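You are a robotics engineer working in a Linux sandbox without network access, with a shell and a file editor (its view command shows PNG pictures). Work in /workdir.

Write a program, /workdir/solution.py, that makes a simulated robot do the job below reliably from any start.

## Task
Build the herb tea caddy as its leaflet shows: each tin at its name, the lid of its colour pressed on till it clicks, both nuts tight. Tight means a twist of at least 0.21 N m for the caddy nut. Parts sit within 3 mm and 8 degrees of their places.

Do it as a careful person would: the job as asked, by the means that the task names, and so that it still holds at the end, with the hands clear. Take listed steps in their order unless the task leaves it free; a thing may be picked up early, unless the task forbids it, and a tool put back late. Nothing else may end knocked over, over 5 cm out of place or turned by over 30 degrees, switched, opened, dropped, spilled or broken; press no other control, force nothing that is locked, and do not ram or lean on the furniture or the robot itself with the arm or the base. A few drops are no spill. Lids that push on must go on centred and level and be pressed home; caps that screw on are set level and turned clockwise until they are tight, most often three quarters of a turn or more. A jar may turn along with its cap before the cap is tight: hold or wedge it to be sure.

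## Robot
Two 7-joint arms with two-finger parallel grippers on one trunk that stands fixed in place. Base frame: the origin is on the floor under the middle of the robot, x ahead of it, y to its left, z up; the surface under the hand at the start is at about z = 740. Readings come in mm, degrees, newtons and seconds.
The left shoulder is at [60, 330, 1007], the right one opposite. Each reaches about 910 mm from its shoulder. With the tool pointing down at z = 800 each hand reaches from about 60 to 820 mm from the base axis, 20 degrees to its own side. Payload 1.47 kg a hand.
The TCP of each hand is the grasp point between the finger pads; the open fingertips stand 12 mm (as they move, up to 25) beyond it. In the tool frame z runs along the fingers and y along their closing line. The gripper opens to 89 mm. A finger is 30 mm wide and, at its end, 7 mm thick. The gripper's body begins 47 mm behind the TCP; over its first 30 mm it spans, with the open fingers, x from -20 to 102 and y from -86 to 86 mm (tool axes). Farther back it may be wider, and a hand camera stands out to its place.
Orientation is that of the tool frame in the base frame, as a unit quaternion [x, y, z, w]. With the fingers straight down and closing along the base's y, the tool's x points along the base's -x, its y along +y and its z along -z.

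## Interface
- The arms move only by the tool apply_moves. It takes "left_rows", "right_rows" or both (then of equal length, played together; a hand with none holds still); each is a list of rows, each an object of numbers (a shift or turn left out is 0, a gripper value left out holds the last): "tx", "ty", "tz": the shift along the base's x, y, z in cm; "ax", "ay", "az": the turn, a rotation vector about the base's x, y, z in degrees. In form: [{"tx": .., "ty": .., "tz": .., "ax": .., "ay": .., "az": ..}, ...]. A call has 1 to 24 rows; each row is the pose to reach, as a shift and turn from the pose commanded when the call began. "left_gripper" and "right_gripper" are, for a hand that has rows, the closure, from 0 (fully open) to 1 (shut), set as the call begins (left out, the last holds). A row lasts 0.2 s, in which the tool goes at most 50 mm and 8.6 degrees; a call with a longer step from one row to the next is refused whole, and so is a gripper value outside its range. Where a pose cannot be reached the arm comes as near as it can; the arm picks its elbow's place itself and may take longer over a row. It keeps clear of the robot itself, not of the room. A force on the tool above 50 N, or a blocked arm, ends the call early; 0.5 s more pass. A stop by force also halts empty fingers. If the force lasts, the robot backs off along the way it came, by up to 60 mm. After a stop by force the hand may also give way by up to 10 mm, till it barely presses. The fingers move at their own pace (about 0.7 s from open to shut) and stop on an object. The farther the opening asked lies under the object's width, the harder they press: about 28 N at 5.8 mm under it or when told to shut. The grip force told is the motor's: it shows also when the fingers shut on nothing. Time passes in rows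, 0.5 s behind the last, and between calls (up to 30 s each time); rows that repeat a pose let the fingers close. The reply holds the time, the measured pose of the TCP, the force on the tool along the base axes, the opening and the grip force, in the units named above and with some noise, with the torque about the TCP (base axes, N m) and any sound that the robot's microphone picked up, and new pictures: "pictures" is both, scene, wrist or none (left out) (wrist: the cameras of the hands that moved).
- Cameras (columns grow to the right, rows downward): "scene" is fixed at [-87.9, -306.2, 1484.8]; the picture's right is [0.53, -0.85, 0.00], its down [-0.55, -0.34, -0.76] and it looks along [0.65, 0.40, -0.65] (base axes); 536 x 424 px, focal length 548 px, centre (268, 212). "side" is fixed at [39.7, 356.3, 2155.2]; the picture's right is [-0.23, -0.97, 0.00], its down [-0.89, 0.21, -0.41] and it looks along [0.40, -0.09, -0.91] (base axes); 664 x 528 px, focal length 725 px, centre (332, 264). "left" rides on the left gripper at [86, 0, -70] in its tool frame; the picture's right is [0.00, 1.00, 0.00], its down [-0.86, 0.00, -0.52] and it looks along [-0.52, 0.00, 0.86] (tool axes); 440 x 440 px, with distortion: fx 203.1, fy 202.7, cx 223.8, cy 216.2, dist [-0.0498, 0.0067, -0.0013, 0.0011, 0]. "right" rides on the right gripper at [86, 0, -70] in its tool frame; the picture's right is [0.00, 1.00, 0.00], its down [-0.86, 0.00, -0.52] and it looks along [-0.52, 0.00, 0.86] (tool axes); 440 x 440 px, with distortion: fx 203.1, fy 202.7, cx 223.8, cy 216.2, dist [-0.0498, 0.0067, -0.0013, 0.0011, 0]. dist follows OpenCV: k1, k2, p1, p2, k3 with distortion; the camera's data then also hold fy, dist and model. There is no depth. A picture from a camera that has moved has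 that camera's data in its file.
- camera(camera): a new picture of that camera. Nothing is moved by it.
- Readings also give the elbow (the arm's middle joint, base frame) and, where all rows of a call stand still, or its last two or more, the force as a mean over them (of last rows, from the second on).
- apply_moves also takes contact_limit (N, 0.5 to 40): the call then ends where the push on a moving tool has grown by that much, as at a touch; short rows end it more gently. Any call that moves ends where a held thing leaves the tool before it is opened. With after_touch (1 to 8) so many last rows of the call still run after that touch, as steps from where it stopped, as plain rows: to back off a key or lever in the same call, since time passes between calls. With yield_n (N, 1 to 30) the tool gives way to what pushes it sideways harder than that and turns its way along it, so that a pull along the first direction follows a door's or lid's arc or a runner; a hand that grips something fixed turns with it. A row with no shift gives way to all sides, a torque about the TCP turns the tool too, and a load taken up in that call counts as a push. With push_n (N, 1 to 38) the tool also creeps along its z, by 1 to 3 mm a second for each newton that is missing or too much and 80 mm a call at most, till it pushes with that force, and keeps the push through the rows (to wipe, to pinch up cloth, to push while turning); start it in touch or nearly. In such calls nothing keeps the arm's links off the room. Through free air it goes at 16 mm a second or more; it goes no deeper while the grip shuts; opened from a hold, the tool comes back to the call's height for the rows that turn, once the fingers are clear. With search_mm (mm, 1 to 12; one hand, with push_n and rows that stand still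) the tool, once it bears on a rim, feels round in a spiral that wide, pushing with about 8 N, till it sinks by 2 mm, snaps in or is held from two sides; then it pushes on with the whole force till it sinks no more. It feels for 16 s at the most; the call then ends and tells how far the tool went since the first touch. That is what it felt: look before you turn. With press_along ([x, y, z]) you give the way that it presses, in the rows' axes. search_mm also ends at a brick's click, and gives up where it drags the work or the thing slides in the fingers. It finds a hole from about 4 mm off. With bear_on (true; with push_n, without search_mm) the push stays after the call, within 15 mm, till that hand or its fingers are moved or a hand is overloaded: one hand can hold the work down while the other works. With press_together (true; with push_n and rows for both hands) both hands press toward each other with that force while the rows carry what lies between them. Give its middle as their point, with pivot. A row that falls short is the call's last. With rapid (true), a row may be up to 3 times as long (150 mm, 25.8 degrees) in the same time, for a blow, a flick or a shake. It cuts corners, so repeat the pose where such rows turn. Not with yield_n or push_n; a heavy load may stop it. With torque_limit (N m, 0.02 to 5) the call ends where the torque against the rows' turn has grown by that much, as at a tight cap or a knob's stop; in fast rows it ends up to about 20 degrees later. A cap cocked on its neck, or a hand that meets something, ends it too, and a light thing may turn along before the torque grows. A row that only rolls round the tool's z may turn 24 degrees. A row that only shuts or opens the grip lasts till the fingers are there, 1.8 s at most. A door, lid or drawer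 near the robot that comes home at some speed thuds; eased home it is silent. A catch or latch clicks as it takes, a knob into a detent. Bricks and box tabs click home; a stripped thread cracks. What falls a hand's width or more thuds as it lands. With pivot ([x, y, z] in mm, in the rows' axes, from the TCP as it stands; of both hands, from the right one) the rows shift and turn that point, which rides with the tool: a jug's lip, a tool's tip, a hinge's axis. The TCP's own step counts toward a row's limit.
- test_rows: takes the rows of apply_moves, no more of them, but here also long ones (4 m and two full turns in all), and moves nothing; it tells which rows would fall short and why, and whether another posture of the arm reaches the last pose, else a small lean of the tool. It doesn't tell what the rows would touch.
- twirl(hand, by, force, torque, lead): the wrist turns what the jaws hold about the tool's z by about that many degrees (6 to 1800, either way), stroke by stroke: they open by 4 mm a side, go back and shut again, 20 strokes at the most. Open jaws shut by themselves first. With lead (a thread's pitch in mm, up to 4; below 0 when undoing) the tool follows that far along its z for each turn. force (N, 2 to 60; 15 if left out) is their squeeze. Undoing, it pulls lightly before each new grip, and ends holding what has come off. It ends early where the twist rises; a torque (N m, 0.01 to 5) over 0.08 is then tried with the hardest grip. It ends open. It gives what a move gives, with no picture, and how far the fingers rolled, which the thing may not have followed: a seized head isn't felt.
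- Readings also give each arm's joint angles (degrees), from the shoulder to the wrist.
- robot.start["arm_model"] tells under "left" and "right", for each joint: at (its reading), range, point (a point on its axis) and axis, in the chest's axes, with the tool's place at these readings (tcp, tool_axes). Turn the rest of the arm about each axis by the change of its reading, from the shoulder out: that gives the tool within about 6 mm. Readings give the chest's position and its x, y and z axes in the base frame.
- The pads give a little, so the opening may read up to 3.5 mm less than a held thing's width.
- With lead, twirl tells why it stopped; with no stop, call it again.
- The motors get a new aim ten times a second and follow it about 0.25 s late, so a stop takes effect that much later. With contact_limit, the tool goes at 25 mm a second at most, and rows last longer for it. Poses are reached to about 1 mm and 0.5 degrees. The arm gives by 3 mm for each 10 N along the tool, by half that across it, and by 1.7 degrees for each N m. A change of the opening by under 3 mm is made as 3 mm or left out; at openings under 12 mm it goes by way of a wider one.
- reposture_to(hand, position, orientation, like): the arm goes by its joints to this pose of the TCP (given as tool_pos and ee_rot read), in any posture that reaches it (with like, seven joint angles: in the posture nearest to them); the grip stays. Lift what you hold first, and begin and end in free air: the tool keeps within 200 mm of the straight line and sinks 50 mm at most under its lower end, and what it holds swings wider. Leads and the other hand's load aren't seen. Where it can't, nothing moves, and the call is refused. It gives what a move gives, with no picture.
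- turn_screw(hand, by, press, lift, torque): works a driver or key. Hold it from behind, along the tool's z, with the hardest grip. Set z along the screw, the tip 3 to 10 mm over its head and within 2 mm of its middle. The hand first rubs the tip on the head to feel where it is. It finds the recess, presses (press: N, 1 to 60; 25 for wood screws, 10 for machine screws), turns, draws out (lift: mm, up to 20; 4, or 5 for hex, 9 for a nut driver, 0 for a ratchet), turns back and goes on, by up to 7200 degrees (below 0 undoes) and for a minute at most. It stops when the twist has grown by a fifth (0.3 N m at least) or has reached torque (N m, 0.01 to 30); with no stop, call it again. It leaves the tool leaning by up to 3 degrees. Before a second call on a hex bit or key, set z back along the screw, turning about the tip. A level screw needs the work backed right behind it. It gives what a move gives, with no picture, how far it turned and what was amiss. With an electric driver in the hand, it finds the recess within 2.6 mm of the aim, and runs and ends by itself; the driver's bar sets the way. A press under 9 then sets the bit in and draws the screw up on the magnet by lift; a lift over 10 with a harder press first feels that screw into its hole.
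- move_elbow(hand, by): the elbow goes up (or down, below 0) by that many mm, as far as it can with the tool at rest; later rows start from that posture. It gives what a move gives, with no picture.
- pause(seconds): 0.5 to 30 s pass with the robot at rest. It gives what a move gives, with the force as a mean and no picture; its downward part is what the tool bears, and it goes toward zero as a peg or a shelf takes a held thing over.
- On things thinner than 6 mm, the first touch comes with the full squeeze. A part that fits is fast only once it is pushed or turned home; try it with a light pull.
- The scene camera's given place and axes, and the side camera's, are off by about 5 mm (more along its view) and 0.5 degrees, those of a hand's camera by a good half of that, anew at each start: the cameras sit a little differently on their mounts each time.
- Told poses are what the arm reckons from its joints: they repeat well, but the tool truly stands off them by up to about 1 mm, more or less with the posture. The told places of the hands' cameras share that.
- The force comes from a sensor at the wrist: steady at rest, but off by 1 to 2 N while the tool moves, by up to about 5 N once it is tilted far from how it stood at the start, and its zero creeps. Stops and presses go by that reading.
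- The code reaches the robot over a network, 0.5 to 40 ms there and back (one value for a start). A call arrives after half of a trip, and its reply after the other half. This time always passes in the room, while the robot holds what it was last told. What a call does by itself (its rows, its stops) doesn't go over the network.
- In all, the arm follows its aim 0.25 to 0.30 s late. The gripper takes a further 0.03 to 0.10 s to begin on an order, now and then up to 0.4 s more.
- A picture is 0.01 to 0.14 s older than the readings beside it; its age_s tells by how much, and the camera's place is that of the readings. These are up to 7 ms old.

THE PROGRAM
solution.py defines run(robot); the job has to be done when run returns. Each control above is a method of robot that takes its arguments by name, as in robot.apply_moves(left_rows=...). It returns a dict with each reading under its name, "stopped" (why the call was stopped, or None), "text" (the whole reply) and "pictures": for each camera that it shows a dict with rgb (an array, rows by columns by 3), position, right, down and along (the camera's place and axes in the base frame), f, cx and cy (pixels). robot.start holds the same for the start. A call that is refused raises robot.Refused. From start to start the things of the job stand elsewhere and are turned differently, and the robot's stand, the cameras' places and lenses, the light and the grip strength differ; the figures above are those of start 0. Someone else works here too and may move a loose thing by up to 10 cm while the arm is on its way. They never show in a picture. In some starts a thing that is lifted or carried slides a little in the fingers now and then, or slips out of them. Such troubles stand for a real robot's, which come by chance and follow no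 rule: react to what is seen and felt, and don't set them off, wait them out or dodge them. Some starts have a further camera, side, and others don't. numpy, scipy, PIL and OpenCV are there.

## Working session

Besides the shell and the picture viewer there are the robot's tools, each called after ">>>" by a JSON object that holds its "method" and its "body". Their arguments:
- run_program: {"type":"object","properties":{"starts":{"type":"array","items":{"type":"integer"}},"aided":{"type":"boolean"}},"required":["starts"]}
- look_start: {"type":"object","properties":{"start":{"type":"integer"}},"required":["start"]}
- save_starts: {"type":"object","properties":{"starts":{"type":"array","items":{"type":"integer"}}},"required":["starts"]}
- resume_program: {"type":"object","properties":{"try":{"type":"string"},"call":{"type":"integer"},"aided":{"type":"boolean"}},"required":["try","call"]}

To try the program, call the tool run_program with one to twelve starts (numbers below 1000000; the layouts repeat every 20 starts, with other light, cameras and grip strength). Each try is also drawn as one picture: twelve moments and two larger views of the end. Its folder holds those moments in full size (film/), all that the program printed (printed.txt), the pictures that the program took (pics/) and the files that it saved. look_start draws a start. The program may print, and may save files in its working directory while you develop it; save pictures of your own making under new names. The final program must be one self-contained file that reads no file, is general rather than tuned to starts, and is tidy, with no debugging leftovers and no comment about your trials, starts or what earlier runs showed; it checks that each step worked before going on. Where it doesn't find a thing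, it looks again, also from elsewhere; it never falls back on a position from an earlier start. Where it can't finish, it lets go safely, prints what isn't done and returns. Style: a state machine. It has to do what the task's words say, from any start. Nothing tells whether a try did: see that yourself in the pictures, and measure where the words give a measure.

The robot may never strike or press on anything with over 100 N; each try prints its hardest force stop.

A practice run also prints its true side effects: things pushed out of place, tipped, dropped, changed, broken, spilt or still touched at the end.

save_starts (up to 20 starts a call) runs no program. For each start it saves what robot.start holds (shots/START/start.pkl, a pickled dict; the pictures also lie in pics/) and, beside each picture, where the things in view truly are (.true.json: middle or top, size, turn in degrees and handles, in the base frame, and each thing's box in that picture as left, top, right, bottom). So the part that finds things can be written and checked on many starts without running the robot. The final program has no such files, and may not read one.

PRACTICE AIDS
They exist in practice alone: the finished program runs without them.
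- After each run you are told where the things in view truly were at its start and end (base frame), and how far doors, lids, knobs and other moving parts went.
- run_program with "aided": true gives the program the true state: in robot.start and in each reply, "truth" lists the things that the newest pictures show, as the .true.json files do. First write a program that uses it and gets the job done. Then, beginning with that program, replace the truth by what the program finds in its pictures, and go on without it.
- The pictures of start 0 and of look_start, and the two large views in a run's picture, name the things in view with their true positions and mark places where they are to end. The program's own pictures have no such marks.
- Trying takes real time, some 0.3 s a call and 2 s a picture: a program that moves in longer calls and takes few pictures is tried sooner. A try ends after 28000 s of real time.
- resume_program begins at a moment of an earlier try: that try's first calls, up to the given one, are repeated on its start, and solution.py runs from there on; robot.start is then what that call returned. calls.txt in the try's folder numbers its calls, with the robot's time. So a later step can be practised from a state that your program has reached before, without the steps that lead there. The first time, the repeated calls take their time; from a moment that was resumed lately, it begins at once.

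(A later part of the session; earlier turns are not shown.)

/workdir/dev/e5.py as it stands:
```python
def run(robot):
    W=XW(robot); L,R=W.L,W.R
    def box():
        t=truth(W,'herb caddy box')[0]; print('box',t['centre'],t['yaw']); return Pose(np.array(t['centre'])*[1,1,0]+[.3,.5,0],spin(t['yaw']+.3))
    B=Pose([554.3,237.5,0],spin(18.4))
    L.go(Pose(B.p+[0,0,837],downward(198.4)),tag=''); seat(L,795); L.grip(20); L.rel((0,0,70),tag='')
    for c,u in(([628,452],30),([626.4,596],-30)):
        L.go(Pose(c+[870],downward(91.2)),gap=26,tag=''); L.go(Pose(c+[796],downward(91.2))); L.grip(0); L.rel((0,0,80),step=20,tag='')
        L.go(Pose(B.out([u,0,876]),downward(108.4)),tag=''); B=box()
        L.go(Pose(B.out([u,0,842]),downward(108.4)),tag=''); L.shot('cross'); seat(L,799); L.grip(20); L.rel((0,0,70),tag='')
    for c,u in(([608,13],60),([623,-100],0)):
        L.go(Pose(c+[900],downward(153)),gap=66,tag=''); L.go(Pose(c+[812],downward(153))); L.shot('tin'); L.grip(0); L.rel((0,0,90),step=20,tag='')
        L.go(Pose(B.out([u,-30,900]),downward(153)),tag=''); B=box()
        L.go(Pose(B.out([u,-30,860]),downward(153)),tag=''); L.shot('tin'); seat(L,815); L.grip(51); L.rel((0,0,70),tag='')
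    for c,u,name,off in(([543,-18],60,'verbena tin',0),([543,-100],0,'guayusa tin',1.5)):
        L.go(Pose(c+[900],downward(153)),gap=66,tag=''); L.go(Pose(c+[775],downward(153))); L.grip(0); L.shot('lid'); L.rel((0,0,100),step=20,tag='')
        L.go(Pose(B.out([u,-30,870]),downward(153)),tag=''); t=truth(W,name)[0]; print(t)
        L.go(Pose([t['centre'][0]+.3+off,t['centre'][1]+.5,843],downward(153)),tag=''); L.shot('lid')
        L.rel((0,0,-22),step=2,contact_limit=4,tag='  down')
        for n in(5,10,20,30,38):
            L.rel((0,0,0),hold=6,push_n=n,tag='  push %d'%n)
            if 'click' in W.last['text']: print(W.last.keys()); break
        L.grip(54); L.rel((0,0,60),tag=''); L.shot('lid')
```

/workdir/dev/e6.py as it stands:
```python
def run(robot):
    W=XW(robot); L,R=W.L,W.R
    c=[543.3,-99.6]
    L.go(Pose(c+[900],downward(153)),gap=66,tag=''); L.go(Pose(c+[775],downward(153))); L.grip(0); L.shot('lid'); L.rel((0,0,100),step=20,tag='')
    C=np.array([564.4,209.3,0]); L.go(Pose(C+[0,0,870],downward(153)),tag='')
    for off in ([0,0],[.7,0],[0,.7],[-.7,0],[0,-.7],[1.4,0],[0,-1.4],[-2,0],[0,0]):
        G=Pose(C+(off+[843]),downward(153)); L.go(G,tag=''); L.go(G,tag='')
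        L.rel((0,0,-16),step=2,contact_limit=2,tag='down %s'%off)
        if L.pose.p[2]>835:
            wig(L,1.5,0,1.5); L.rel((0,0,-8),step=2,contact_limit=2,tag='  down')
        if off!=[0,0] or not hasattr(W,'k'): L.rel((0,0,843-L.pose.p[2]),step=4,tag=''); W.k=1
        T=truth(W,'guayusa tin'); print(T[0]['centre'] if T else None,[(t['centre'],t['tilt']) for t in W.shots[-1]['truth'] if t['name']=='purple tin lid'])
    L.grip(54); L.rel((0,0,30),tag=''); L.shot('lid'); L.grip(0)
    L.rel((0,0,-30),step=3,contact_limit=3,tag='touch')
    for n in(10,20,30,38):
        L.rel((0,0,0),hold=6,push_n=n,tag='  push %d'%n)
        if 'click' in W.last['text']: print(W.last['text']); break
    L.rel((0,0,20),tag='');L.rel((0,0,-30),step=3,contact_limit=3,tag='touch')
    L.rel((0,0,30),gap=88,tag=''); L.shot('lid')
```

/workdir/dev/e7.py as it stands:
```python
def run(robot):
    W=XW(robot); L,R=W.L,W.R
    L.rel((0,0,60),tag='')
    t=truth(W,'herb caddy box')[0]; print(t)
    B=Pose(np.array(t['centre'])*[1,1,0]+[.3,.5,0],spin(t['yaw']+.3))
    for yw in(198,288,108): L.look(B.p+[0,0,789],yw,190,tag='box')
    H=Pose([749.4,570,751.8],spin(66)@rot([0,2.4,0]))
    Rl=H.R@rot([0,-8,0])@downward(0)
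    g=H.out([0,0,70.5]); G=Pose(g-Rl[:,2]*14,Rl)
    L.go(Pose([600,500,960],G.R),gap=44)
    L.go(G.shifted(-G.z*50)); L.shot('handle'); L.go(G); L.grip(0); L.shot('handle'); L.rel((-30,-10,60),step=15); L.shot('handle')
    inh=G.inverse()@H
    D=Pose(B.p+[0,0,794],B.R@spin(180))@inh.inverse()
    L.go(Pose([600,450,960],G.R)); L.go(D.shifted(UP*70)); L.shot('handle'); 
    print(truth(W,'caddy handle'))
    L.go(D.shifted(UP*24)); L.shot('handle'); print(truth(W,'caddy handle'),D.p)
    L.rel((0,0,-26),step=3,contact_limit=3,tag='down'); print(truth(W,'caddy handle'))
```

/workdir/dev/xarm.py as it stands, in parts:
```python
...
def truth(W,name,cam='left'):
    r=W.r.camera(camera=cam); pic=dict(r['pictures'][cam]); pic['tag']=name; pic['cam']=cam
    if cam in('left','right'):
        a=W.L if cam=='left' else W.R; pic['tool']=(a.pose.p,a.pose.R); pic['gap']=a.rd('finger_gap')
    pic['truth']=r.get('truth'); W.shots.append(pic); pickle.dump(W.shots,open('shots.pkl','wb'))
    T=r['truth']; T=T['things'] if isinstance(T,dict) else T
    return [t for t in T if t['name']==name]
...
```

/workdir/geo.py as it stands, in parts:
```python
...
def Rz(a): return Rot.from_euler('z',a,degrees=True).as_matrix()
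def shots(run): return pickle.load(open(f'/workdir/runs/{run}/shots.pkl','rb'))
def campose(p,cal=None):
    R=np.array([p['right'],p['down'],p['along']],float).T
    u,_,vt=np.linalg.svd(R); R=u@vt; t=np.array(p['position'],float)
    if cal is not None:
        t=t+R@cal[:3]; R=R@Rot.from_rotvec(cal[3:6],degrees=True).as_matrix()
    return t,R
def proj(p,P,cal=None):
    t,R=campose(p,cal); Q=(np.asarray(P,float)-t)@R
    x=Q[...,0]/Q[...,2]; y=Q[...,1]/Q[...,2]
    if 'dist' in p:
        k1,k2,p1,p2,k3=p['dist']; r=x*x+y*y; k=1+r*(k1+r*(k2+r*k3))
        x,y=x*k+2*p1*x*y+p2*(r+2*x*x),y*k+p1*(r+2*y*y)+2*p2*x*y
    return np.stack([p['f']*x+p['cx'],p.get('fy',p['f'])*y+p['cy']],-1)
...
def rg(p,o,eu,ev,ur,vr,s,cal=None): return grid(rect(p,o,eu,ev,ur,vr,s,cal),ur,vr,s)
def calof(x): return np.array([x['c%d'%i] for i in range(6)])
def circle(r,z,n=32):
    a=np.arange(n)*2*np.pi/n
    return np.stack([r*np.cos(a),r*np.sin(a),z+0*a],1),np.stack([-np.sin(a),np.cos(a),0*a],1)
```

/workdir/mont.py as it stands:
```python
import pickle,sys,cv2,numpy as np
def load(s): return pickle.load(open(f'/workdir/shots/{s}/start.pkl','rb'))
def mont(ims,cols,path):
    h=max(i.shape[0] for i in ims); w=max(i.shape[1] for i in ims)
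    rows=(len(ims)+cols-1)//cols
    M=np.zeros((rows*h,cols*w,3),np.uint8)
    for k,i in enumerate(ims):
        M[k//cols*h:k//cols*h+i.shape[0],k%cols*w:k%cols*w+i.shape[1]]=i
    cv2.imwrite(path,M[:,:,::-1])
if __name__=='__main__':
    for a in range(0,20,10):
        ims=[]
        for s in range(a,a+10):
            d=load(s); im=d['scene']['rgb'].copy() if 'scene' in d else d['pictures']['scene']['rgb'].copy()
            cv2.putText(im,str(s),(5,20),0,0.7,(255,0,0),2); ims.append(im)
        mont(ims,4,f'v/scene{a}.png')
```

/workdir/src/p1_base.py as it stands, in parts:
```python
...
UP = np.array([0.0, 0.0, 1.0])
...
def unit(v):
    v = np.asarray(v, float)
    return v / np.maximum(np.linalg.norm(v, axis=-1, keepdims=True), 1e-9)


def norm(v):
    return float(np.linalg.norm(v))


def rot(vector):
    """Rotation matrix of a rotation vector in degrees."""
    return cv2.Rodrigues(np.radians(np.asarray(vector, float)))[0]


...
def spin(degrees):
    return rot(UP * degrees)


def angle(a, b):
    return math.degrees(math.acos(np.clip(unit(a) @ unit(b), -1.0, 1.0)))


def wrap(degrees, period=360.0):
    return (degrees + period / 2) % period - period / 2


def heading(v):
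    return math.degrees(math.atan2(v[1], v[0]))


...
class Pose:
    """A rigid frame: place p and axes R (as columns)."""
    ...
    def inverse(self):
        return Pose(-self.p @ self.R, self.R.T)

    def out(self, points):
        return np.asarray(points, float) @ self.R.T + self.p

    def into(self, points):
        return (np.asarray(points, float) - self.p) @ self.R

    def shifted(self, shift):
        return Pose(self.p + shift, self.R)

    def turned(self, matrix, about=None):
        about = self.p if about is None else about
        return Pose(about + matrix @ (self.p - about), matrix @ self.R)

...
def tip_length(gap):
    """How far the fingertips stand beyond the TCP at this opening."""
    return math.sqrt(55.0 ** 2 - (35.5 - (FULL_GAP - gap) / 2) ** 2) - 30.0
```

View /workdir/v/a.png

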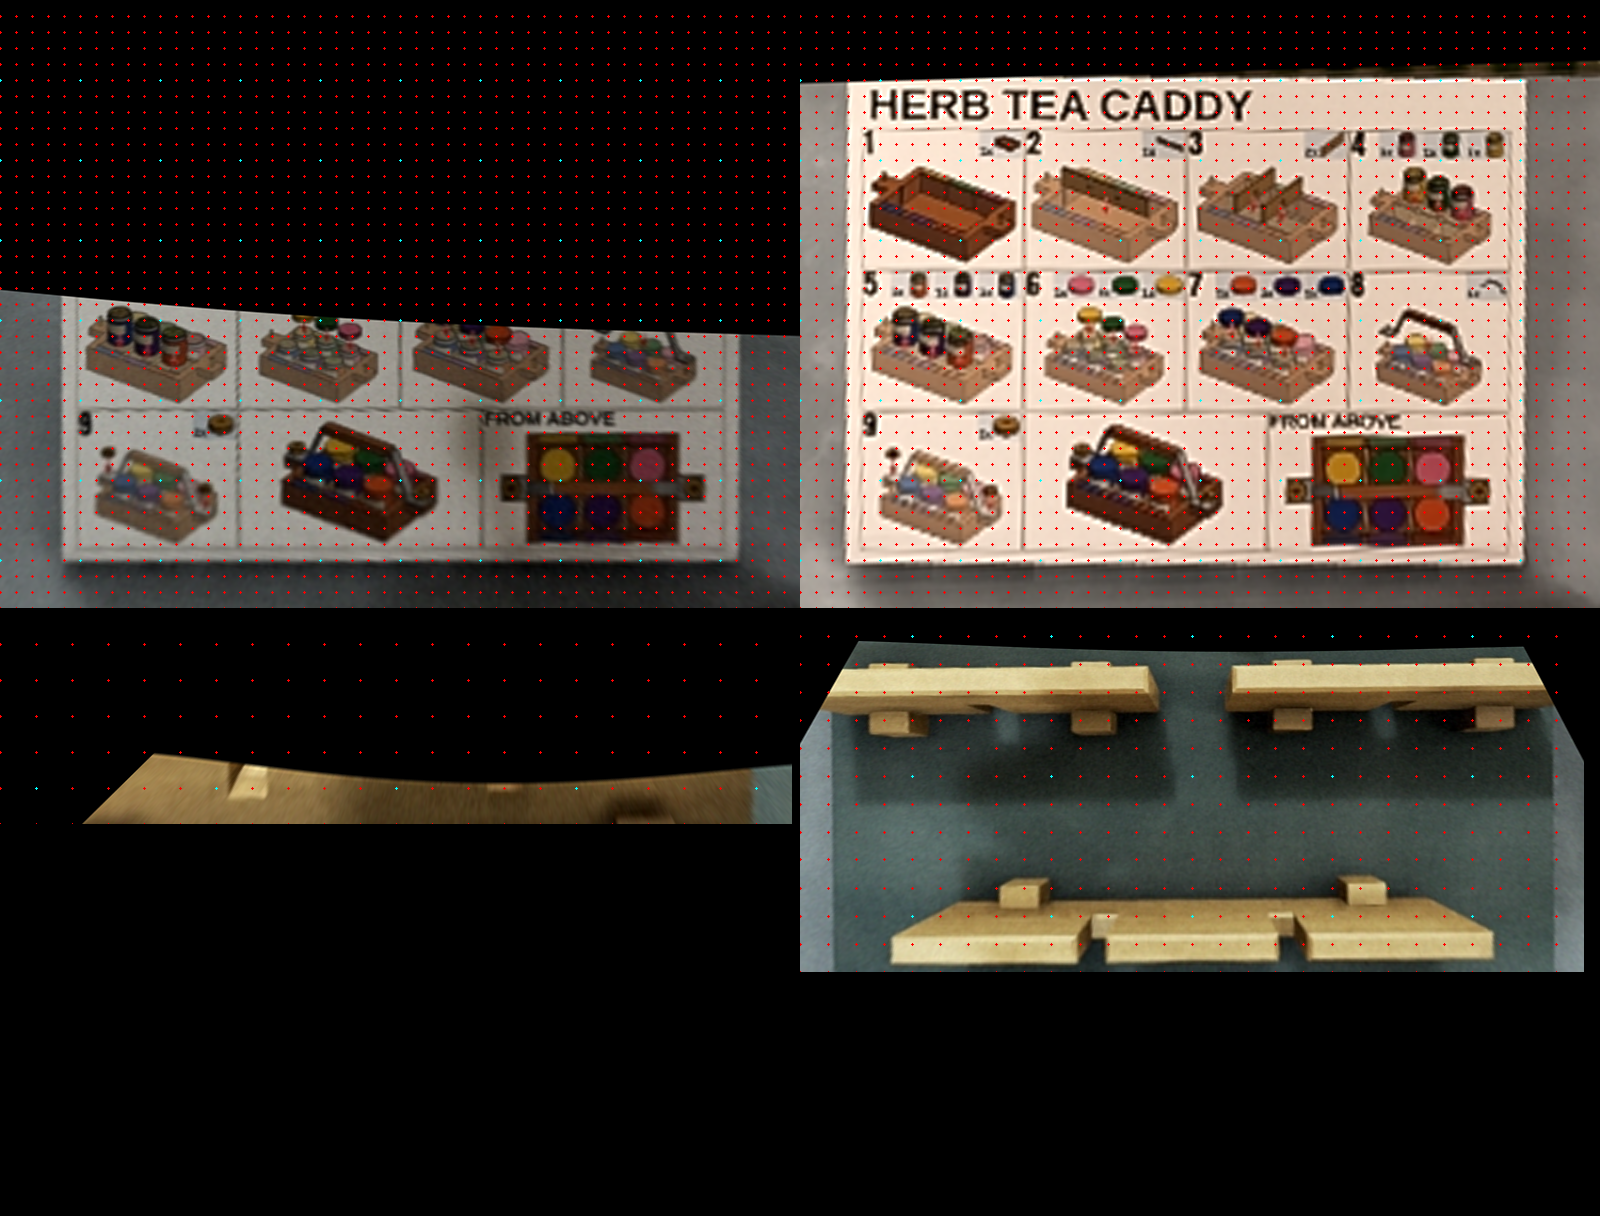

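```bash
cd /workdir && cat > dev/m8.py <<'EOF'
import sys; sys.path.insert(0,'/workdir')
from geo import *
cal=calof(pickle.load(open('cal0.pkl','rb'))); S=shots('007_start0'); N=shots('011_start0')
def side(p,c,zr,r=32,s=8):
    t,R=campose(p,cal); d=np.array(c)-t; e=np.cross(d,[0,0,1]); e/=np.linalg.norm(e)
    return rg(p,c,e,[0,0,1],(-r,r),zr,s,cal)
def crop(p,c,w=130):
    u=proj(p,np.array(c,float),cal).astype(int); x=min(max(u[0]-w//2,0),440-w); y=max(u[1]-w//2,0)
    return cv2.resize(p['rgb'][y:y+w,x:x+w],(520,520),interpolation=cv2.INTER_CUBIC)
ims=[crop(S[7],[623,-100,795]),crop(S[10],[608.3,13.5,785],150) if 0 else crop(S[7],[705,-182,780],110),crop(S[10],[543,-18,760]),crop(S[14],[465,-100,756],110),crop(N[4],[454.5,452.3,760],90),crop(S[11],[621,228,800],150)]
mont(ims,3,'v/a.png')
EOF
python dev/m8.py
```

```text
(no output)
```

View /workdir/v/a.png

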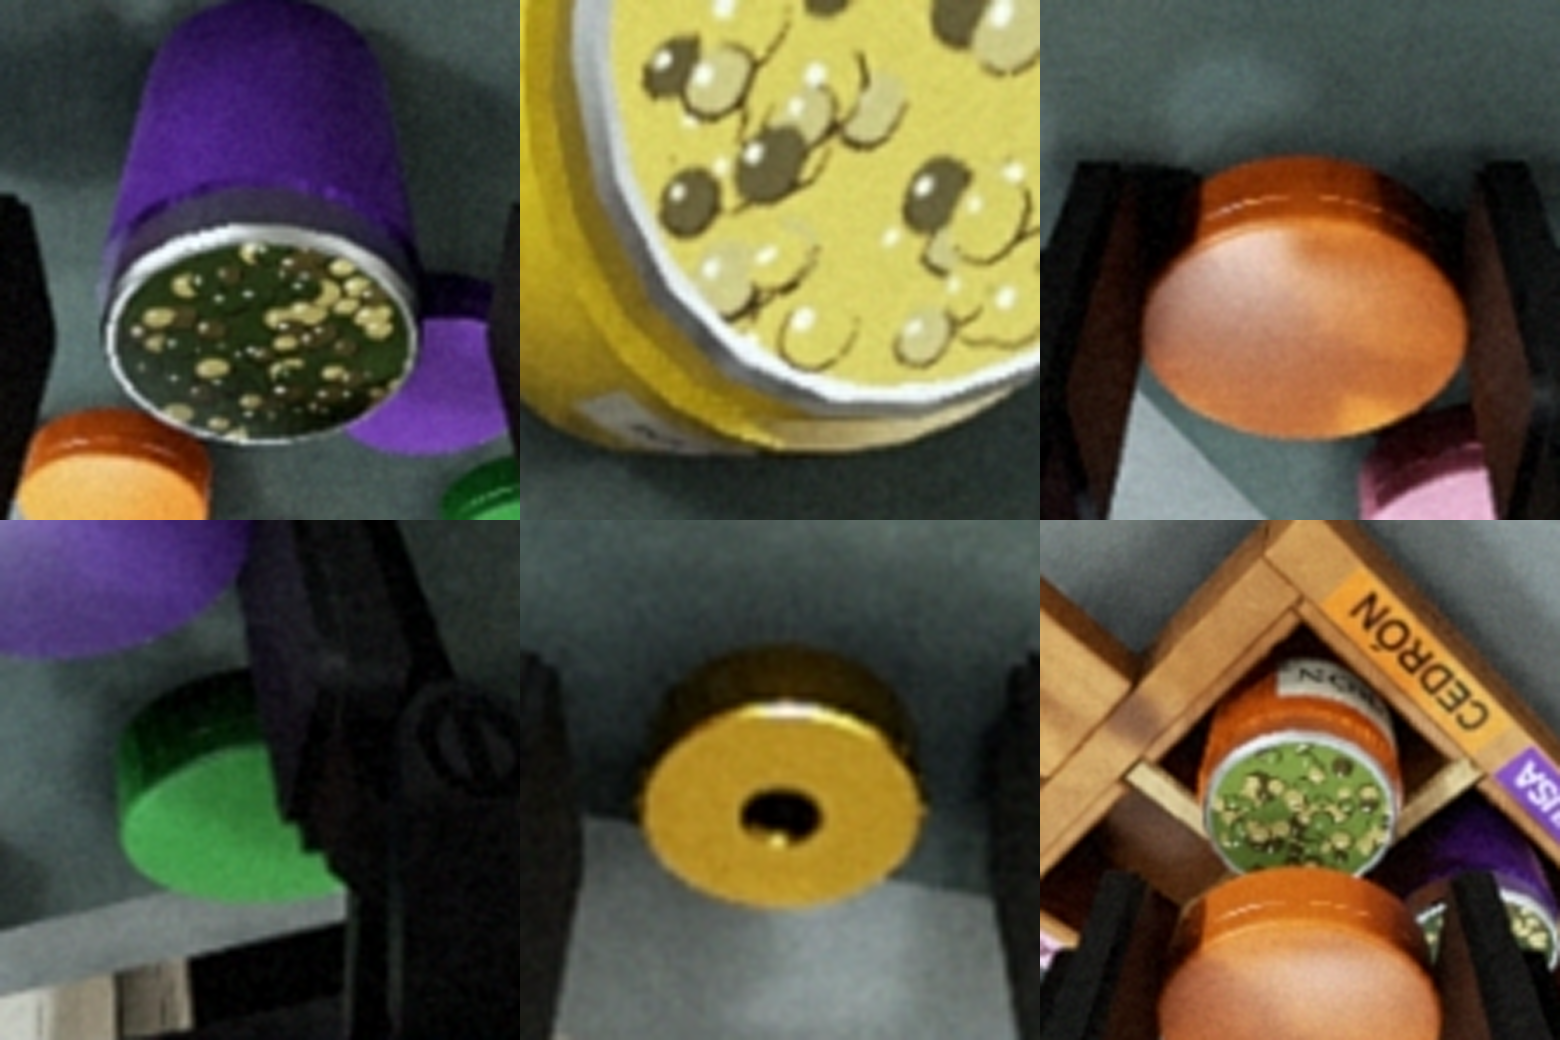

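```bash
cd /workdir && cat > src/p2_shapes.py <<'EOF'


# ---------------------------------------------------------------- shapes

class Solid:
    """A block given by its half sizes or, with round=True, a drum about its z."""

    def __init__(self, centre, half, round=False, turn=(0, 0, 0)):
        self.pose = Pose(centre, rot(turn))
        self.half = np.array(half, float)
        self.round = round

    def distance(self, points):
        q = np.abs(self.pose.into(points))
        if self.round:
            q = np.stack([np.hypot(q[..., 0], q[..., 1]), q[..., 2]], -1) - self.half[1:]
        else:
            q = q - self.half
        return np.linalg.norm(np.maximum(q, 0), axis=-1) + np.minimum(q.max(-1), 0)

    def hides(self, eye, points, margin):
        """Whether the solid, grown by margin, lies between the eye and each point."""
        start = self.pose.into(eye)
        ray = self.pose.into(points) - start + 1e-9
        half = np.maximum(self.half + margin, 0.01)
        one, two = (-half - start) / ray, (half - start) / ray
        enter, leave = np.minimum(one, two).max(-1), np.maximum(one, two).min(-1)
        if self.round:
            a, b = (ray[:, :2] ** 2).sum(-1), ray[:, :2] @ start[:2]
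            root = np.sqrt(np.maximum(b * b - a * (start[:2] @ start[:2] - half[0] ** 2), 0))
            enter, leave = np.maximum(enter, (-b - root) / a), np.minimum(leave, (-b + root) / a)
        return (enter < leave) & (enter < 1) & (leave > 0)

    def skin(self, spacing):
        """Points spread over the surface."""
        steps = [np.linspace(-h, h, max(2, math.ceil(2 * h / spacing) + 1)) for h in self.half]
        grid = np.stack(np.meshgrid(*steps), -1).reshape(-1, 3)
        grid = grid[(np.abs(grid) > self.half - 1e-6).any(1)]
        if self.round:
            grid[:, :2] = unit(grid[:, :2]) * np.abs(grid[:, :2]).max(1, keepdims=True)
        return self.pose.out(grid)


def block(x, y, z):
    """A block from its three spans; a single number stands for a span about zero."""
    spans = np.array([(-s, s) if np.isscalar(s) else s for s in (x, y, z)], float)
    return Solid(spans.mean(1), np.abs(spans[:, 1] - spans[:, 0]) / 2)


def drum(radius, low, high, x=0.0):
    return Solid((x, 0, (low + high) / 2), (radius, radius, (high - low) / 2), round=True)


def line(a, b, spacing=5.0):
    """Edge marks along a line: rows of point, direction and whether it is a bright streak."""
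    a, b = np.array(a, float), np.array(b, float)
    count = max(2, round(norm(b - a) / spacing))
    shares = (np.arange(count)[:, None] + 1) / (count + 1)
    return np.hstack([a + (b - a) * shares, np.tile(unit(b - a), (count, 1)), 0 * shares])


def ring(radius, z, count=32, x=0.0, streak=False):
    a = np.arange(count) * 2 * math.pi / count
    cos, sin = np.cos(a), np.sin(a)
    return np.stack([x + radius * cos, radius * sin, z + 0 * a, -sin, cos, 0 * a, streak + 0 * a], 1)


def rectangle(x, y, z, spacing=5.0):
    corners = [(x[0], y[0], z), (x[1], y[0], z), (x[1], y[1], z), (x[0], y[1], z)]
    return np.vstack([line(corners[i - 1], corners[i], spacing) for i in range(4)])


SIGNS = (-1, 1)
UPRIGHT, ON_END, ON_SIDE = (0, 0, 0), (0, 90, 0), (90, 0, 0)


class Shape:
    """A kind of thing, with its origin in the middle of its top and its z up.

    solids give its bulk, marks its visible edges and paint its colours. rests lists the ways it
    may lie, each as a turn, the period of its looks about the vertical and how far it may lean.
    """

    def __init__(self, solids, marks, paint, rests, width=None):
        self.solids, self.paint, self.rests, self.width = solids, paint, rests, width
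        self.marks = np.vstack(marks)
        corners = np.vstack([s.skin(1000) for s in solids])
        self.radius = float(np.linalg.norm(corners, axis=1).max())
        self.skin = np.vstack([s.skin(max(6, self.radius / 12)) for s in solids])
        self.height = -float(corners[:, 2].min())
        self.round = solids[0].round
        self.spots = [(colour, s.skin(max(5, s.half.max() / 5))) for colour, s in paint]

    def edges(self, eye):
        """The marks, and the outlines that its drums show to this eye."""
        found = [self.marks]
        for s in self.solids if self.round else ():
            radius, far = s.half[0], max(norm(eye[:2]), s.half[0] + 0.1)
            for sign in SIGNS:
                way = spin(heading(eye) + sign * math.degrees(math.acos(radius / far)))[:, 0]
                foot = s.pose.p + way * radius
                found.append(line(foot - UP * s.half[2], foot + UP * s.half[2], 4.0))
        return np.vstack(found)


CELLS = {"pink": (60, 30), "green": (0, 30), "yellow": (-60, 30),
         "orange": (60, -30), "purple": (0, -30), "blue": (-60, -30)}
BOX_DEPTH = 37.0
STUD_X, STUD_TOP = 122.3, 20.0
FOOT_TOP = 7.0


def box_shape():
    solids = [block(102, 74, (-49, -BOX_DEPTH))]
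    marks, paint = [], [("wood", block(102, 74, (-20, 0)))]
    for s in SIGNS:
        lug = block((s * 102, s * 136), 17.5, (-16, 0))
        solids += [block(102, (s * 56, s * 74), (-49, 0)), block((s * 86, s * 102), 74, (-49, 0)),
                   lug, drum(3, 0, STUD_TOP, s * STUD_X)]
        paint.append(("wood", lug))
        marks += [line((-102, s * 74, 0), (102, s * 74, 0), 7),
                  line((s * 136, -17.5, 0), (s * 136, 17.5, 0))]
        for t in SIGNS:
            marks += [line((s * 102, t * 20, 0), (s * 102, t * 74, 0)),
                      line((s * 86, t * 5, 0), (s * 86, t * 56, 0)),
                      line((s * 103, t * 17.5, 0), (s * 136, t * 17.5, 0))]
    for colour, (x, y) in CELLS.items():
        near, far = math.copysign(61, y), math.copysign(73, y)
        paint.append((colour, block((x - 24, x + 24), (near + y / 20, far - y / 20), (0, 1.2))))
        marks.append(line((x - 26, math.copysign(56, y), 0), (x + 26, math.copysign(56, y), 0)))
        if colour != "orange":
            marks.append(line((x - 26, near, 1.2), (x + 26, near, 1.2), 7))
            marks += [line((x + s * 26, near, 1.2), (x + s * 26, far, 1.2), 4) for s in SIGNS]
    return Shape(solids, marks, paint, [(UPRIGHT, 360, 0)])


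def divider_shape(half, top_slots):
    body = block(half, 4, (-36.5, 0))
    cuts = [-half] + [x + s * 4.3 for x in top_slots for s in SIGNS] + [half]
    marks = [rectangle(span, (-4, 4), 0, 4) for span in zip(cuts[::2], cuts[1::2])]
    for s in SIGNS:
        marks.append(line((-half, s * 4, -36.5), (half, s * 4, -36.5), 8))
        marks += [line((t * half, s * 4, -36.5), (t * half, s * 4, 0)) for t in SIGNS]
        marks += [line((x, s * 4, -18), (x, s * 4, 0)) for x in cuts[1:-1]]
        if not top_slots:
            marks += [line((t * 4.3, s * 4, -36.5), (t * 4.3, s * 4, -18)) for t in SIGNS]
    return Shape([body], marks, [("pale", body)], [(UPRIGHT, 180, 0), (ON_SIDE, 360, 0)], 8.0)


def tin_shape(colour):
    body, neck = drum(23, -60, -8), drum(21.4, -8, 0)
    marks = [ring(20.5, -0.3, 40, streak=True), ring(23, -60), ring(23, -8.5, 24)]
    paint = [(colour, body), ("tinted", drum(18, -1, 0))]
    return Shape([body, neck], marks, paint, [(UPRIGHT, 0, 15), (ON_END, 360, 0)], 45.8)


def lid_shape(colour):
    body = drum(24.4, -14, 0)
    marks = [ring(24.0, -0.3, 48), ring(24.4, -14)]
    return Shape([body], marks, [(colour, body)], [(UPRIGHT, 0, 15)], 49.0)


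def nut_shape():
    body = drum(13.8, -14, 0)
    marks = [ring(13.4, -0.3), ring(13.8, -14, 20), ring(3.4, 0, 10)]
    return Shape([body], marks, [("brass", body)], [(UPRIGHT, 0, 0), (ON_END, 180, 0)], 27.3)


def handle_shape():
    grip, foot = block(66, 9, (-14, 0)), -76.0
    solids, marks = [grip], []
    for s in SIGNS:
        solids += [block((s * 100, s * 136), 16, (-82, foot)),
                   Solid((s * 85, 0, -39), (2, 8.6, 40), turn=(0, -s * 21.3, 0))]
        marks += [rectangle((s * 100, s * 136), (-16, 16), foot, 4),
                  ring(3.3, foot, 10, s * STUD_X),
                  line((s * 72, -8.6, -2), (s * 72, 8.6, -2), 4)]
        marks += [line((-64, s * 9, z), (64, s * 9, z), 7) for z in (-1.5, -12.5)]
        marks += [line((s * 101, t * 8.6, foot), (s * 72.5, t * 8.6, -3), 7) for t in SIGNS]
    return Shape(solids, marks, [("wood", grip)], [(UPRIGHT, 180, 0)], 18.0)


def leaflet_shape():
    """A card that leans back, toward its x. Its origin is the middle of its lower edge."""
    card = Pose(R=rot((0, 30, 0)))

    def patch(y, z, half):
        return Solid(card.out((0, y, z)), half, turn=(0, 30, 0))

    corners = card.out([(0, -212, 0), (0, 212, 0), (0, 212, 302), (0, -212, 302)])
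    pictures = [(152, 35, 28), (25, 40, 38), (-127, 40, 44)]
    pictures += [(y, 118, 32) for y in (152, 51, -51, -152)]
    solids = [Solid(card.out((2, 0, 151)), (2, 212, 151), turn=(0, 30, 0)),
              block((20, 150), 208, (-5, 20))]
    marks = [line(corners[i - 1], corners[i], 10) for i in range(4)]
    paint = [("tinted", patch(y, z, (6, half, 12))) for y, z, half in pictures]
    return Shape(solids, marks, paint, [(UPRIGHT, 360, 0)])


def mat_shape(x, y):
    body = block(x, y, (-9, 0))
    return Shape([body], [rectangle((-x, x), (-y, y), 0, 8)], [("mat", body)], [(UPRIGHT, 180, 0)])


def stands_shape(half):
    """The small blocks between which a divider stands at first."""
    solids = [block((x - 8, x + 8), 13, (-36.5, -23)) for x in (-0.64 * half, 0.64 * half)]
    return Shape(solids, [np.zeros((0, 7))], [], [])


def gripper_solids(gap):
    """The hand in the tool's frame, from the fingertips to the wrist."""
    tip, side = tip_length(gap), gap / 2
    solids = []
    for s in SIGNS:
        solids += [block(15, (s * side, s * (side + 7)), (tip - 18, tip)),
                   block(15, (s * side, s * (side + 11)), (tip - 43, tip - 18)),
                   block(17, (s * side, s * (side + 24)), (tip - 62, tip - 43)),
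                   block(20, (0, s * (side + 42)), (-85, min(-40, tip - 62)))]
    return solids + [block((-30, 36), 54, (-170, -47)), drum(52, -300, -170),
                     block((36, 104), 20, (-112, -64))]


class Thing:
    def __init__(self, name, shape, pose=None):
        self.name, self.shape, self.pose = name, shape, pose

    def at(self, pose):
        return Thing(self.name, self.shape, pose)

    def distance(self, points):
        local = self.pose.into(points)
        return np.min([s.distance(local) for s in self.shape.solids], axis=0)

    def hides(self, eye, points, margin):
        hidden = np.zeros(len(points), bool)
        rays, toward = unit(points - eye), self.pose.p - eye
        near = np.linalg.norm(toward - rays * (rays @ toward)[:, None], axis=1) < self.shape.radius + 5
        if near.any():
            eye, local = self.pose.into(eye), self.pose.into(points[near])
            hidden[near] = np.any([s.hides(eye, local, margin) for s in self.shape.solids], axis=0)
        return hidden

    @property
    def skin(self):
        return self.pose.out(self.shape.skin)

    @property
    def middle(self):
        return self.pose.p - self.pose.z * self.shape.height / 2

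    @property
    def tilt(self):
        return angle(self.pose.z, UP)
EOF
cat > src/p3_vision.py <<'EOF'


# ---------------------------------------------------------------- pictures

# Middle hue, half range of hues, least and greatest saturation.
COLOURS = {"pink": (335, 24, 0.13, 0.85), "green": (128, 30, 0.33, 1.1),
           "yellow": (54, 11, 0.42, 1.1), "orange": (24, 14, 0.50, 1.1),
           "purple": (270, 22, 0.28, 1.1), "blue": (221, 19, 0.36, 1.1),
           "wood": (25, 14, 0.33, 1.1), "pale": (40, 12, 0.20, 0.80),
           "brass": (48, 16, 0.25, 1.1), "tinted": (0, 360, 0.27, 1.1),
           "mat": (160, 55, 0.07, 0.36), "plain": (0, 360, -1.0, 0.30)}
BODY_ROW = 372


def ramp(value, width):
    return np.clip(0.5 + value / width, 0, 1)


def sample(image, pixels, method=cv2.INTER_LINEAR):
    grid = np.asarray(pixels, np.float32)
    return cv2.remap(image, grid if grid.ndim == 3 else grid[:, None], None, method)


class Camera:
    """A hand camera: its lens, its place on the tool and its colour balance."""

    def __init__(self, picture, tool):
        axes = np.array([picture["right"], picture["down"], picture["along"]], float).T
        self.mount = tool.inverse() @ Pose(picture["position"], Rotation.from_matrix(axes).as_matrix())
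        self.focal = np.array([picture["f"], picture.get("fy", picture["f"])])
        self.centre = np.array([picture["cx"], picture["cy"]])
        self.dist = np.array(picture.get("dist", [0] * 5), float)
        self.rows, self.columns = picture["rgb"].shape[:2]
        grid = np.stack(np.meshgrid(np.arange(0, self.columns, 4), np.arange(0, self.rows, 4)), -1)
        flat = cv2.undistortPoints((grid.reshape(-1, 1, 2) + 1.5 - self.centre) / self.focal,
                                   np.eye(3), self.dist)[:, 0]
        self.rays = np.column_stack([flat, np.ones(len(flat))])
        self.balance = np.ones(3, np.float32)

    def take_balance(self, pictures):
        """Make the brighter of the greyish surfaces in these pictures neutral."""
        pixels = np.vstack([cv2.blur(p, (5, 5))[:BODY_ROW:3, ::3].reshape(-1, 3) for p in pictures])
        top, low = pixels.max(1).astype(float), pixels.min(1)
        grey = (top - low < 0.25 * top) & (top > 50) & (top < 240)
        if grey.sum() > 200:
            pixels = pixels[grey & (top >= np.median(top[grey]))].astype(np.float32)
            self.balance = 1 / np.median(pixels / pixels.mean(1, keepdims=True), axis=0)

    def project(self, local):
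        depth = local[..., 2]
        x, y = (local[..., i] / np.maximum(depth, 1.0) for i in (0, 1))
        k1, k2, p1, p2, k3 = self.dist
        r = np.minimum(x * x + y * y, 9.0)
        k = 1 + r * (k1 + r * (k2 + r * k3))
        bent = np.stack([x * k + 2 * p1 * x * y + p2 * (r + 2 * x * x),
                         y * k + p1 * (r + 2 * y * y) + 2 * p2 * x * y], -1)
        return np.where(depth[..., None] > 15, np.clip(bent * self.focal + self.centre, -99, 999), -99)


class View:
    """A picture of a hand camera with the tool's pose and opening. Without rgb it is only planned."""

    def __init__(self, camera, tool, gap, rgb=None):
        self.camera, self.tool, self.rgb = camera, tool, rgb
        self.fingers = gripper_solids(gap)[:8]
        self.maps = {}
        if rgb is not None:
            self.image = cv2.GaussianBlur(rgb.astype(np.float32), (0, 0), 0.7)

    @property
    def pose(self):
        return self.tool @ self.camera.mount

    def project(self, points):
        return self.camera.project(self.pose.into(points))

    def colour(self, name):
        """How much each pixel has this colour, from 0 to 1."""
        if "hsv" not in self.maps:
            smooth = cv2.GaussianBlur(self.image, (0, 0), 0.7) * self.camera.balance
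            self.maps["hsv"] = cv2.split(cv2.cvtColor(smooth + 3, cv2.COLOR_RGB2HSV))
        if name not in self.maps:
            hue, saturation, value = self.maps["hsv"]
            middle, half, least, most = COLOURS[name]
            self.maps[name] = (ramp(half - np.abs(wrap(hue - middle)), 8) * ramp(value - 24, 12)
                               * ramp(saturation - least, 0.08) * ramp(most - saturation, 0.08))
        return self.maps[name]

    def hidden(self, points, things, margin=2.0):
        eye = self.pose.p
        local, lens = self.tool.into(points), self.camera.mount.p
        return np.any([s.hides(lens, local, 0.8) for s in self.fingers]
                      + [t.hides(eye, points, margin) for t in things], axis=0)

    def shows(self, points, thing, others):
        """Which of these points of the thing can be seen."""
        u = self.project(points)
        seen = (u > 5).all(1) & (u[:, 0] < self.camera.columns - 6) & (u[:, 1] < BODY_ROW)
        if seen.any():
            inside = points[seen]
            ahead = inside + unit(self.pose.p - inside) * 1.5
            seen[seen] = ~(thing.hides(self.pose.p, inside, -0.6) | self.hidden(ahead, others, 0.0)
                           | self.hidden(ahead + unit(self.pose.p - inside) * 8, others))
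        return seen

    def open_pixels(self, things):
        """1 where the picture shows neither the hand nor any of the things."""
        camera = self.camera
        clear = ~self.hidden(self.pose.out(camera.rays * 2000), things, 1.0)
        clear = clear.reshape(-1, math.ceil(camera.columns / 4)).astype(np.float32)
        clear = cv2.resize(clear, (camera.columns, camera.rows))
        clear[BODY_ROW:] = 0
        return clear

    def edges(self, marks, reach):
        """Look across each mark for the edge, up to reach pixels off.

        Gives the pixels found, the directions across the marks and where an edge was there.
        """
        u = self.project(marks[:, :3])
        along = unit(self.project(marks[:, :3] + marks[:, 3:6] * 0.5) - u)
        across = along[:, ::-1] * [-1, 1]
        steps = np.arange(-reach - 2.5, reach + 2.51, 0.25)
        grid = u[:, None] + steps[:, None] * across[:, None]
        profile = sum(sample(self.image, grid + k * along[:, None], cv2.INTER_CUBIC)
                      for k in (-1.2, 0, 1.2)) / 3
        white = profile.min(2)
        strength = np.where(marks[:, 6:] > 0, white[:, 8:-8] - (white[:, :-16] + white[:, 16:]) / 2,
                            np.linalg.norm(profile[:, 10:-6] - profile[:, 6:-10], axis=2))
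        left, middle, right = strength[:, :-2], strength[:, 1:-1], strength[:, 2:]
        offsets = steps[9:-9]
        merit = np.where((middle >= left) & (middle > right), middle, 0)
        best = np.argmax(merit * np.exp(-0.8 * (offsets / reach) ** 2), axis=1)
        a, b, c = (v[np.arange(len(best)), best] for v in (left, middle, right))
        offset = offsets[best] + np.clip(0.125 * (a - c) / (a - 2 * b + c - 1e-6), -0.2, 0.2)
        return u + offset[:, None] * across, across, merit[np.arange(len(best)), best] > 6


# ---------------------------------------------------------------- fitting shapes to pictures

# How far a pose may be off: three shifts in mm, then three turns in degrees.
FLAT = (20, 20, 4, 0.2, 0.2, 10)
LOOSE = (20, 20, 10, 10, 10, 10)
COARSE, FINE = (6, 4, 3, 2, 1.5), (3, 2, 1.5, 1.5)


def visible_marks(thing, view, others):
    marks = thing.shape.edges(thing.pose.into(view.pose.p))
    marks = np.hstack([thing.pose.out(marks[:, :3]), marks[:, 3:6] @ thing.pose.R.T, marks[:, 6:]])
    return marks[view.shows(marks[:, :3], thing, others)]


def fit(things, views, others, slack, reaches=FINE, axes=np.eye(3), camera=None):
    """Move the things, within the slack along these axes, till their edges match the views.

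    With camera, that camera's place on its tool is adjusted along with them.
    """
    count = 6 * len(things)
    spread = np.array(list(slack) * len(things) + ([3, 3, 3, 0.5, 0.5, 0.5] if camera else []), float)
    moved = np.zeros(len(spread))
    for reach in reaches:
        slopes, misses = [], []
        for k, thing in enumerate(things):
            rest = list(others) + things[:k] + things[k + 1:]
            for view in views:
                marks = visible_marks(thing, view, rest)
                if len(marks) < 4:
                    continue
                found, across, good = view.edges(marks, reach)
                points, found, across = marks[good, :3], found[good], across[good]
                now = view.project(points)
                pull = np.stack([((view.project(points + d * 0.1) - now) * across).sum(1) * 10
                                 for d in np.eye(3)], 1)
                slope = np.zeros((len(points), len(spread)))
                turn = np.radians(np.cross(points - thing.pose.p, pull))
                slope[:, 6 * k:6 * k + 6] = np.hstack([pull @ axes, turn @ axes])
                if view.camera is camera:
                    eye = view.pose
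                    turn = np.radians(np.cross(points - eye.p, pull))
                    slope[:, count:] = -np.hstack([pull @ eye.R, turn @ eye.R])
                slopes.append(slope)
                misses.append(((found - now) * across).sum(1))
        if not slopes:
            return
        slope, miss, step = np.vstack(slopes), np.concatenate(misses), 0 * moved
        for scale in (reach, reach / 2, reach / 4, reach / 4):
            weighted = slope.T / (1 + ((miss - slope @ step) / scale) ** 2) / max(1, reach / 2) ** 2
            step = np.linalg.solve(weighted @ slope + np.diag(spread ** -2),
                                   weighted @ miss - moved / spread ** 2)
        moved += step
        for thing, part in zip(things, step.reshape(-1, 6)):
            thing.pose = thing.pose.turned(rot(axes @ part[3:])).shifted(axes @ part[:3])
        if camera:
            camera.mount = camera.mount @ Pose(step[-6:-3], rot(step[-3:]))


def evidence(thing, views, others):
    """The share of its edges and of its colours that show where the thing is thought to be."""
    hits = marks_seen = 0
    spots = {}
    for view in views:
        marks = visible_marks(thing, view, others)
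        if len(marks) < 4:
            continue
        found, _, good = view.edges(marks, 2.5)
        hits += (good & (np.linalg.norm(found - view.project(marks[:, :3]), axis=1) < 1.0)).sum()
        marks_seen += len(marks)
        for colour, points in thing.shape.spots:
            points = thing.pose.out(points)
            points = points[view.shows(points, thing, others)]
            if len(points):
                spots.setdefault(colour, []).append(sample(view.colour(colour), view.project(points)))
    shares = [np.vstack(values).mean() for values in spots.values()]
    return hits / (marks_seen + 8), math.prod(shares) ** (1 / len(shares)) if shares else 0.0


def merit(thing, views, others):
    edges, colours = evidence(thing, views, others)
    return edges * min(1.0, colours / 0.6)


class Survey:
    """Views laid over each other on level planes, to find things by outline and colour."""

    CELL = 3.0

    def __init__(self, views, known, low, high):
        self.views, self.known = views, known
        self.open = [view.open_pixels(known) for view in views]
        self.free = [view.open_pixels([]) for view in views]
        self.ground = np.stack(np.meshgrid(*(np.arange(a, b, self.CELL) for a, b in zip(low, high))), -1)
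        self.pixels, self.planes = {}, {}

    def plane(self, colour, z):
        """How much of the colour the views show at this height, and how many of them look there."""
        z = round(z / 3) * 3
        if z not in self.pixels:
            points = np.dstack([self.ground, np.full(self.ground.shape[:2], z)])
            self.pixels[z] = [view.project(points).astype(np.float32) for view in self.views]
        if (colour, z) not in self.planes:
            total = looks = 0
            for view, clear, free, u in zip(self.views, self.open, self.free, self.pixels[z]):
                total = total + sample(view.colour(colour) * clear, u)
                looks = looks + sample(0.7 * clear + 0.3 * free, u)
            self.planes[colour, z] = total / (looks + 0.3)
        return self.planes[colour, z]

    def match(self, shape, lie):
        """For each place on the ground, how well the shape fits there when it lies so."""
        cells = math.ceil((shape.radius + 12) / self.CELL)
        steps = np.arange(-cells, cells + 1) * self.CELL
        patch = np.stack(np.meshgrid(steps, steps, [0.0]), -1)[:, :, 0]
        cues = {}
        for colour, solid in shape.paint:
            cues.setdefault((colour, round(lie.out(solid.pose.p)[2])), []).append(solid)
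        total = 0
        for (colour, z), solids in cues.items():
            gap = np.min([s.distance(lie.into(patch + UP * z)) for s in solids], axis=0)
            inside, halo = gap < 0.3, (gap > 3) & (gap < 11)
            kernel = (inside / max(inside.sum(), 1) - halo / halo.sum()).astype(np.float32)
            total = total + cv2.filter2D(self.plane(colour, z), -1, kernel, borderType=cv2.BORDER_CONSTANT)
        return total / len(cues)

    def guesses(self, shape, rest, floor, count):
        """The likeliest poses of the shape in one of its ways to lie."""
        turn, period, _ = rest
        lift = floor - (shape.skin @ rot(turn).T)[:, 2].min()
        step = min(20.0, 600 / shape.radius)
        lies = [Pose(UP * lift, spin(yaw) @ rot(turn))
                for yaw in np.linspace(0, period, max(1, round(period / step)), endpoint=False)]
        scores = np.array([self.match(shape, lie) for lie in lies])
        for _ in range(count):
            k, row, column = np.unravel_index(np.argmax(scores), scores.shape)
            if scores[k, row, column] < 0.08:
                return
            place = self.ground[row, column]
            yield scores[k, row, column], lies[k].shifted([*place, 0])
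            scores[:, np.linalg.norm(self.ground - place, axis=2) < 0.8 * shape.radius] = 0

    def find(self, thing, floor, count=2):
        """The best pose for the thing on a floor of about that height, and its merit."""
        guesses = [(score, pose, rest[2]) for rest in thing.shape.rests
                   for score, pose in self.guesses(thing.shape, rest, floor, count)]
        best = (0.0, None)
        for score, pose, lean in guesses:
            if score < 0.6 * max(g[0] for g in guesses):
                continue
            views = [v for v in self.views if len(visible_marks(thing.at(pose), v, self.known)) > 12]
            starts = [pose]
            if lean:
                starts += [pose.turned(rot(spin(a)[:, 0] * lean)) for a in range(0, 360, 90)]
            elif thing.shape.round and abs(pose.z[2]) < 0.5:
                starts.append(pose.turned(spin(180), thing.at(pose).middle))
            for start in starts:
                trial = thing.at(start)
                fit([trial], views, self.known, LOOSE if thing.shape.width else FLAT, COARSE)
                best = max(best, (merit(trial, views, self.known), trial.pose), key=lambda b: b[0])
        return best
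EOF
cat > dev/off.py <<'EOF'
import pickle,sys,time,glob,numpy as np
sys.path.insert(0,'/workdir')
from mont import mont
for f in sorted(glob.glob('/workdir/src/p[1-5]_*.py')): exec(compile(open(f).read(),f,'exec'))
np.set_printoptions(suppress=True,precision=1,linewidth=170)
TRUTH=pickle.load(open('/workdir/truth.pkl','rb'))
NAMES={'herb caddy box':'box','long divider':'long divider','cross divider':'cross divider','chamomile tin':'yellow tin','mint tin':'green tin','horchata tin':'pink tin','aniseed tin':'blue tin','guayusa tin':'purple tin','verbena tin':'orange tin','caddy handle':'handle'}
def myname(n): return NAMES.get(n,n.replace('tin lid','lid'))
def loadviews(run):
    S=pickle.load(open(f'/workdir/runs/{run}/shots.pkl','rb')); cams={}; V=[]
    for p in S:
        if 'tool' not in p: continue
        T=Pose(*p['tool'])
        if p['cam'] not in cams: cams[p['cam']]=Camera(p,T); cams[p['cam']].take_balance([q['rgb'] for q in S if q['cam']==p['cam']]); cams[p['cam']].name=p['cam']
        v=View(cams[p['cam']],T,p['gap'],p['rgb']); v.tag=p['tag']; V.append(v)
    return V,cams
def overlay(v,things,sc=2,others=None,fingers=False):
    im=cv2.resize(v.rgb,None,fx=sc,fy=sc,interpolation=cv2.INTER_CUBIC)
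    for t in things:
        m=visible_marks(t,v,[o for o in (things if others is None else others) if o is not t])
        for u in (v.project(m[:,:3])+.5)*sc-.5: cv2.circle(im,(int(u[0]*16),int(u[1]*16)),14,(255,0,0),-1,cv2.LINE_AA,4)
    if fingers:
        c=cv2.resize(v.open_pixels([]),None,fx=sc,fy=sc); im[(c>.3)&(c<.7)]=(0,255,255)
    return im
EOF
cat > dev/t1.py <<'EOF'
exec(open('/workdir/dev/off.py').read())
def one(s,show=False):
    V,cams=loadviews(glob.glob(f'/workdir/runs/01[67]_start{s}')[0].split('/')[-1])
    L=[('box',box_shape()),('leaflet',leaflet_shape())]+[(c+' lid',lid_shape(c)) for c in CELLS]+[(c+' tin',tin_shape(c)) for c in CELLS]+[('handle',handle_shape()),('long divider',divider_shape(89.5,(-30,30)))]+[('cross divider',divider_shape(59.5,()))]*2+[('nut',nut_shape())]*2+[('mat',mat_shape(160,139)),('mat',mat_shape(158,128))]
    known=[]; out=[]; t0=time.time()
    for n,sh in L:
        t1=time.time(); S=Survey(V,known,(330,-520),(1000,830)); t=Thing(n,sh); m,t.pose=S.find(t,740 if n in('box','leaflet','mat') else 746)
        if t.pose is None: out.append(f'{n}: NONE'); continue
        e,c=evidence(t,V,known); known.append(t)
        T=[q for q in TRUTH[s] if myname(q['name'])==n]; err=''
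        if T:
            q=min(T,key=lambda q:norm(q['centre']-t.middle)); err='d%.0f t%.0f'%(norm(q['centre']-t.middle-(UP*10 if n=='box' else 0)),t.tilt-q['tilt'])
        else: err=str(np.round(t.pose.p).astype(int))+'%.0f/%.0f'%(heading(t.pose.x),t.tilt)
        out.append(f'{n}: {e:.2f} {c:.2f} {err} ({time.time()-t1:.0f}s)')
    print(s,'%.0fs'%(time.time()-t0),' | '.join(out),flush=True)
    if show: mont([overlay(V[i],known,fingers=True) for i in show],2,'/workdir/v/a.png')
if __name__=='__main__':
    A=[int(a) for a in sys.argv[1:]]
    for s in A: one(s,(2,8) if len(A)==1 else False)
EOF
export OMP_NUM_THREADS=1 OPENBLAS_NUM_THREADS=1; python dev/t1.py 19
```

```text
19 57s box: 0.60 0.37 d2 t0 (5s) | leaflet: 0.58 0.63 [815 184 744]-2/0 (16s) | pink lid: 0.63 0.94 d2 t6 (1s) | green lid: 0.67 0.88 d3 t3 (1s) | yellow lid: 0.79 0.79 d2 t-1 (1s) | orange lid: 0.66 0.89 [545 -17 761]0/2 (1s) | purple lid: 0.64 0.89 d3 t5 (1s) | blue lid: 0.74 0.95 d4 t2 (1s) | pink tin: 0.66 0.80 d3 t1 (3s) | green tin: 0.67 0.60 d4 t-0 (4s) | yellow tin: 0.65 0.60 d5 t1 (3s) | orange tin: 0.60 0.75 d3 t1 (3s) | purple tin: 0.61 0.60 d4 t1 (3s) | blue tin: 0.41 0.65 d17 t-77 (2s) | handle: 0.69 0.68 d7 t0 (1s) | long divider: 0.69 0.91 d8 t1 (2s) | cross divider: 0.83 0.92 d5 t3 (2s) | cross divider: 0.56 0.87 d6 t2 (2s) | nut: 0.85 0.86 [470 521 756]0/4 (1s) | nut: 0.68 0.70 [466 419 756]0/9 (1s) | mat: 0.62 0.65 [586 505 744]-1/0 (2s) | mat: 0.65 0.63 [587 -98 749]0/1 (2s)
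```

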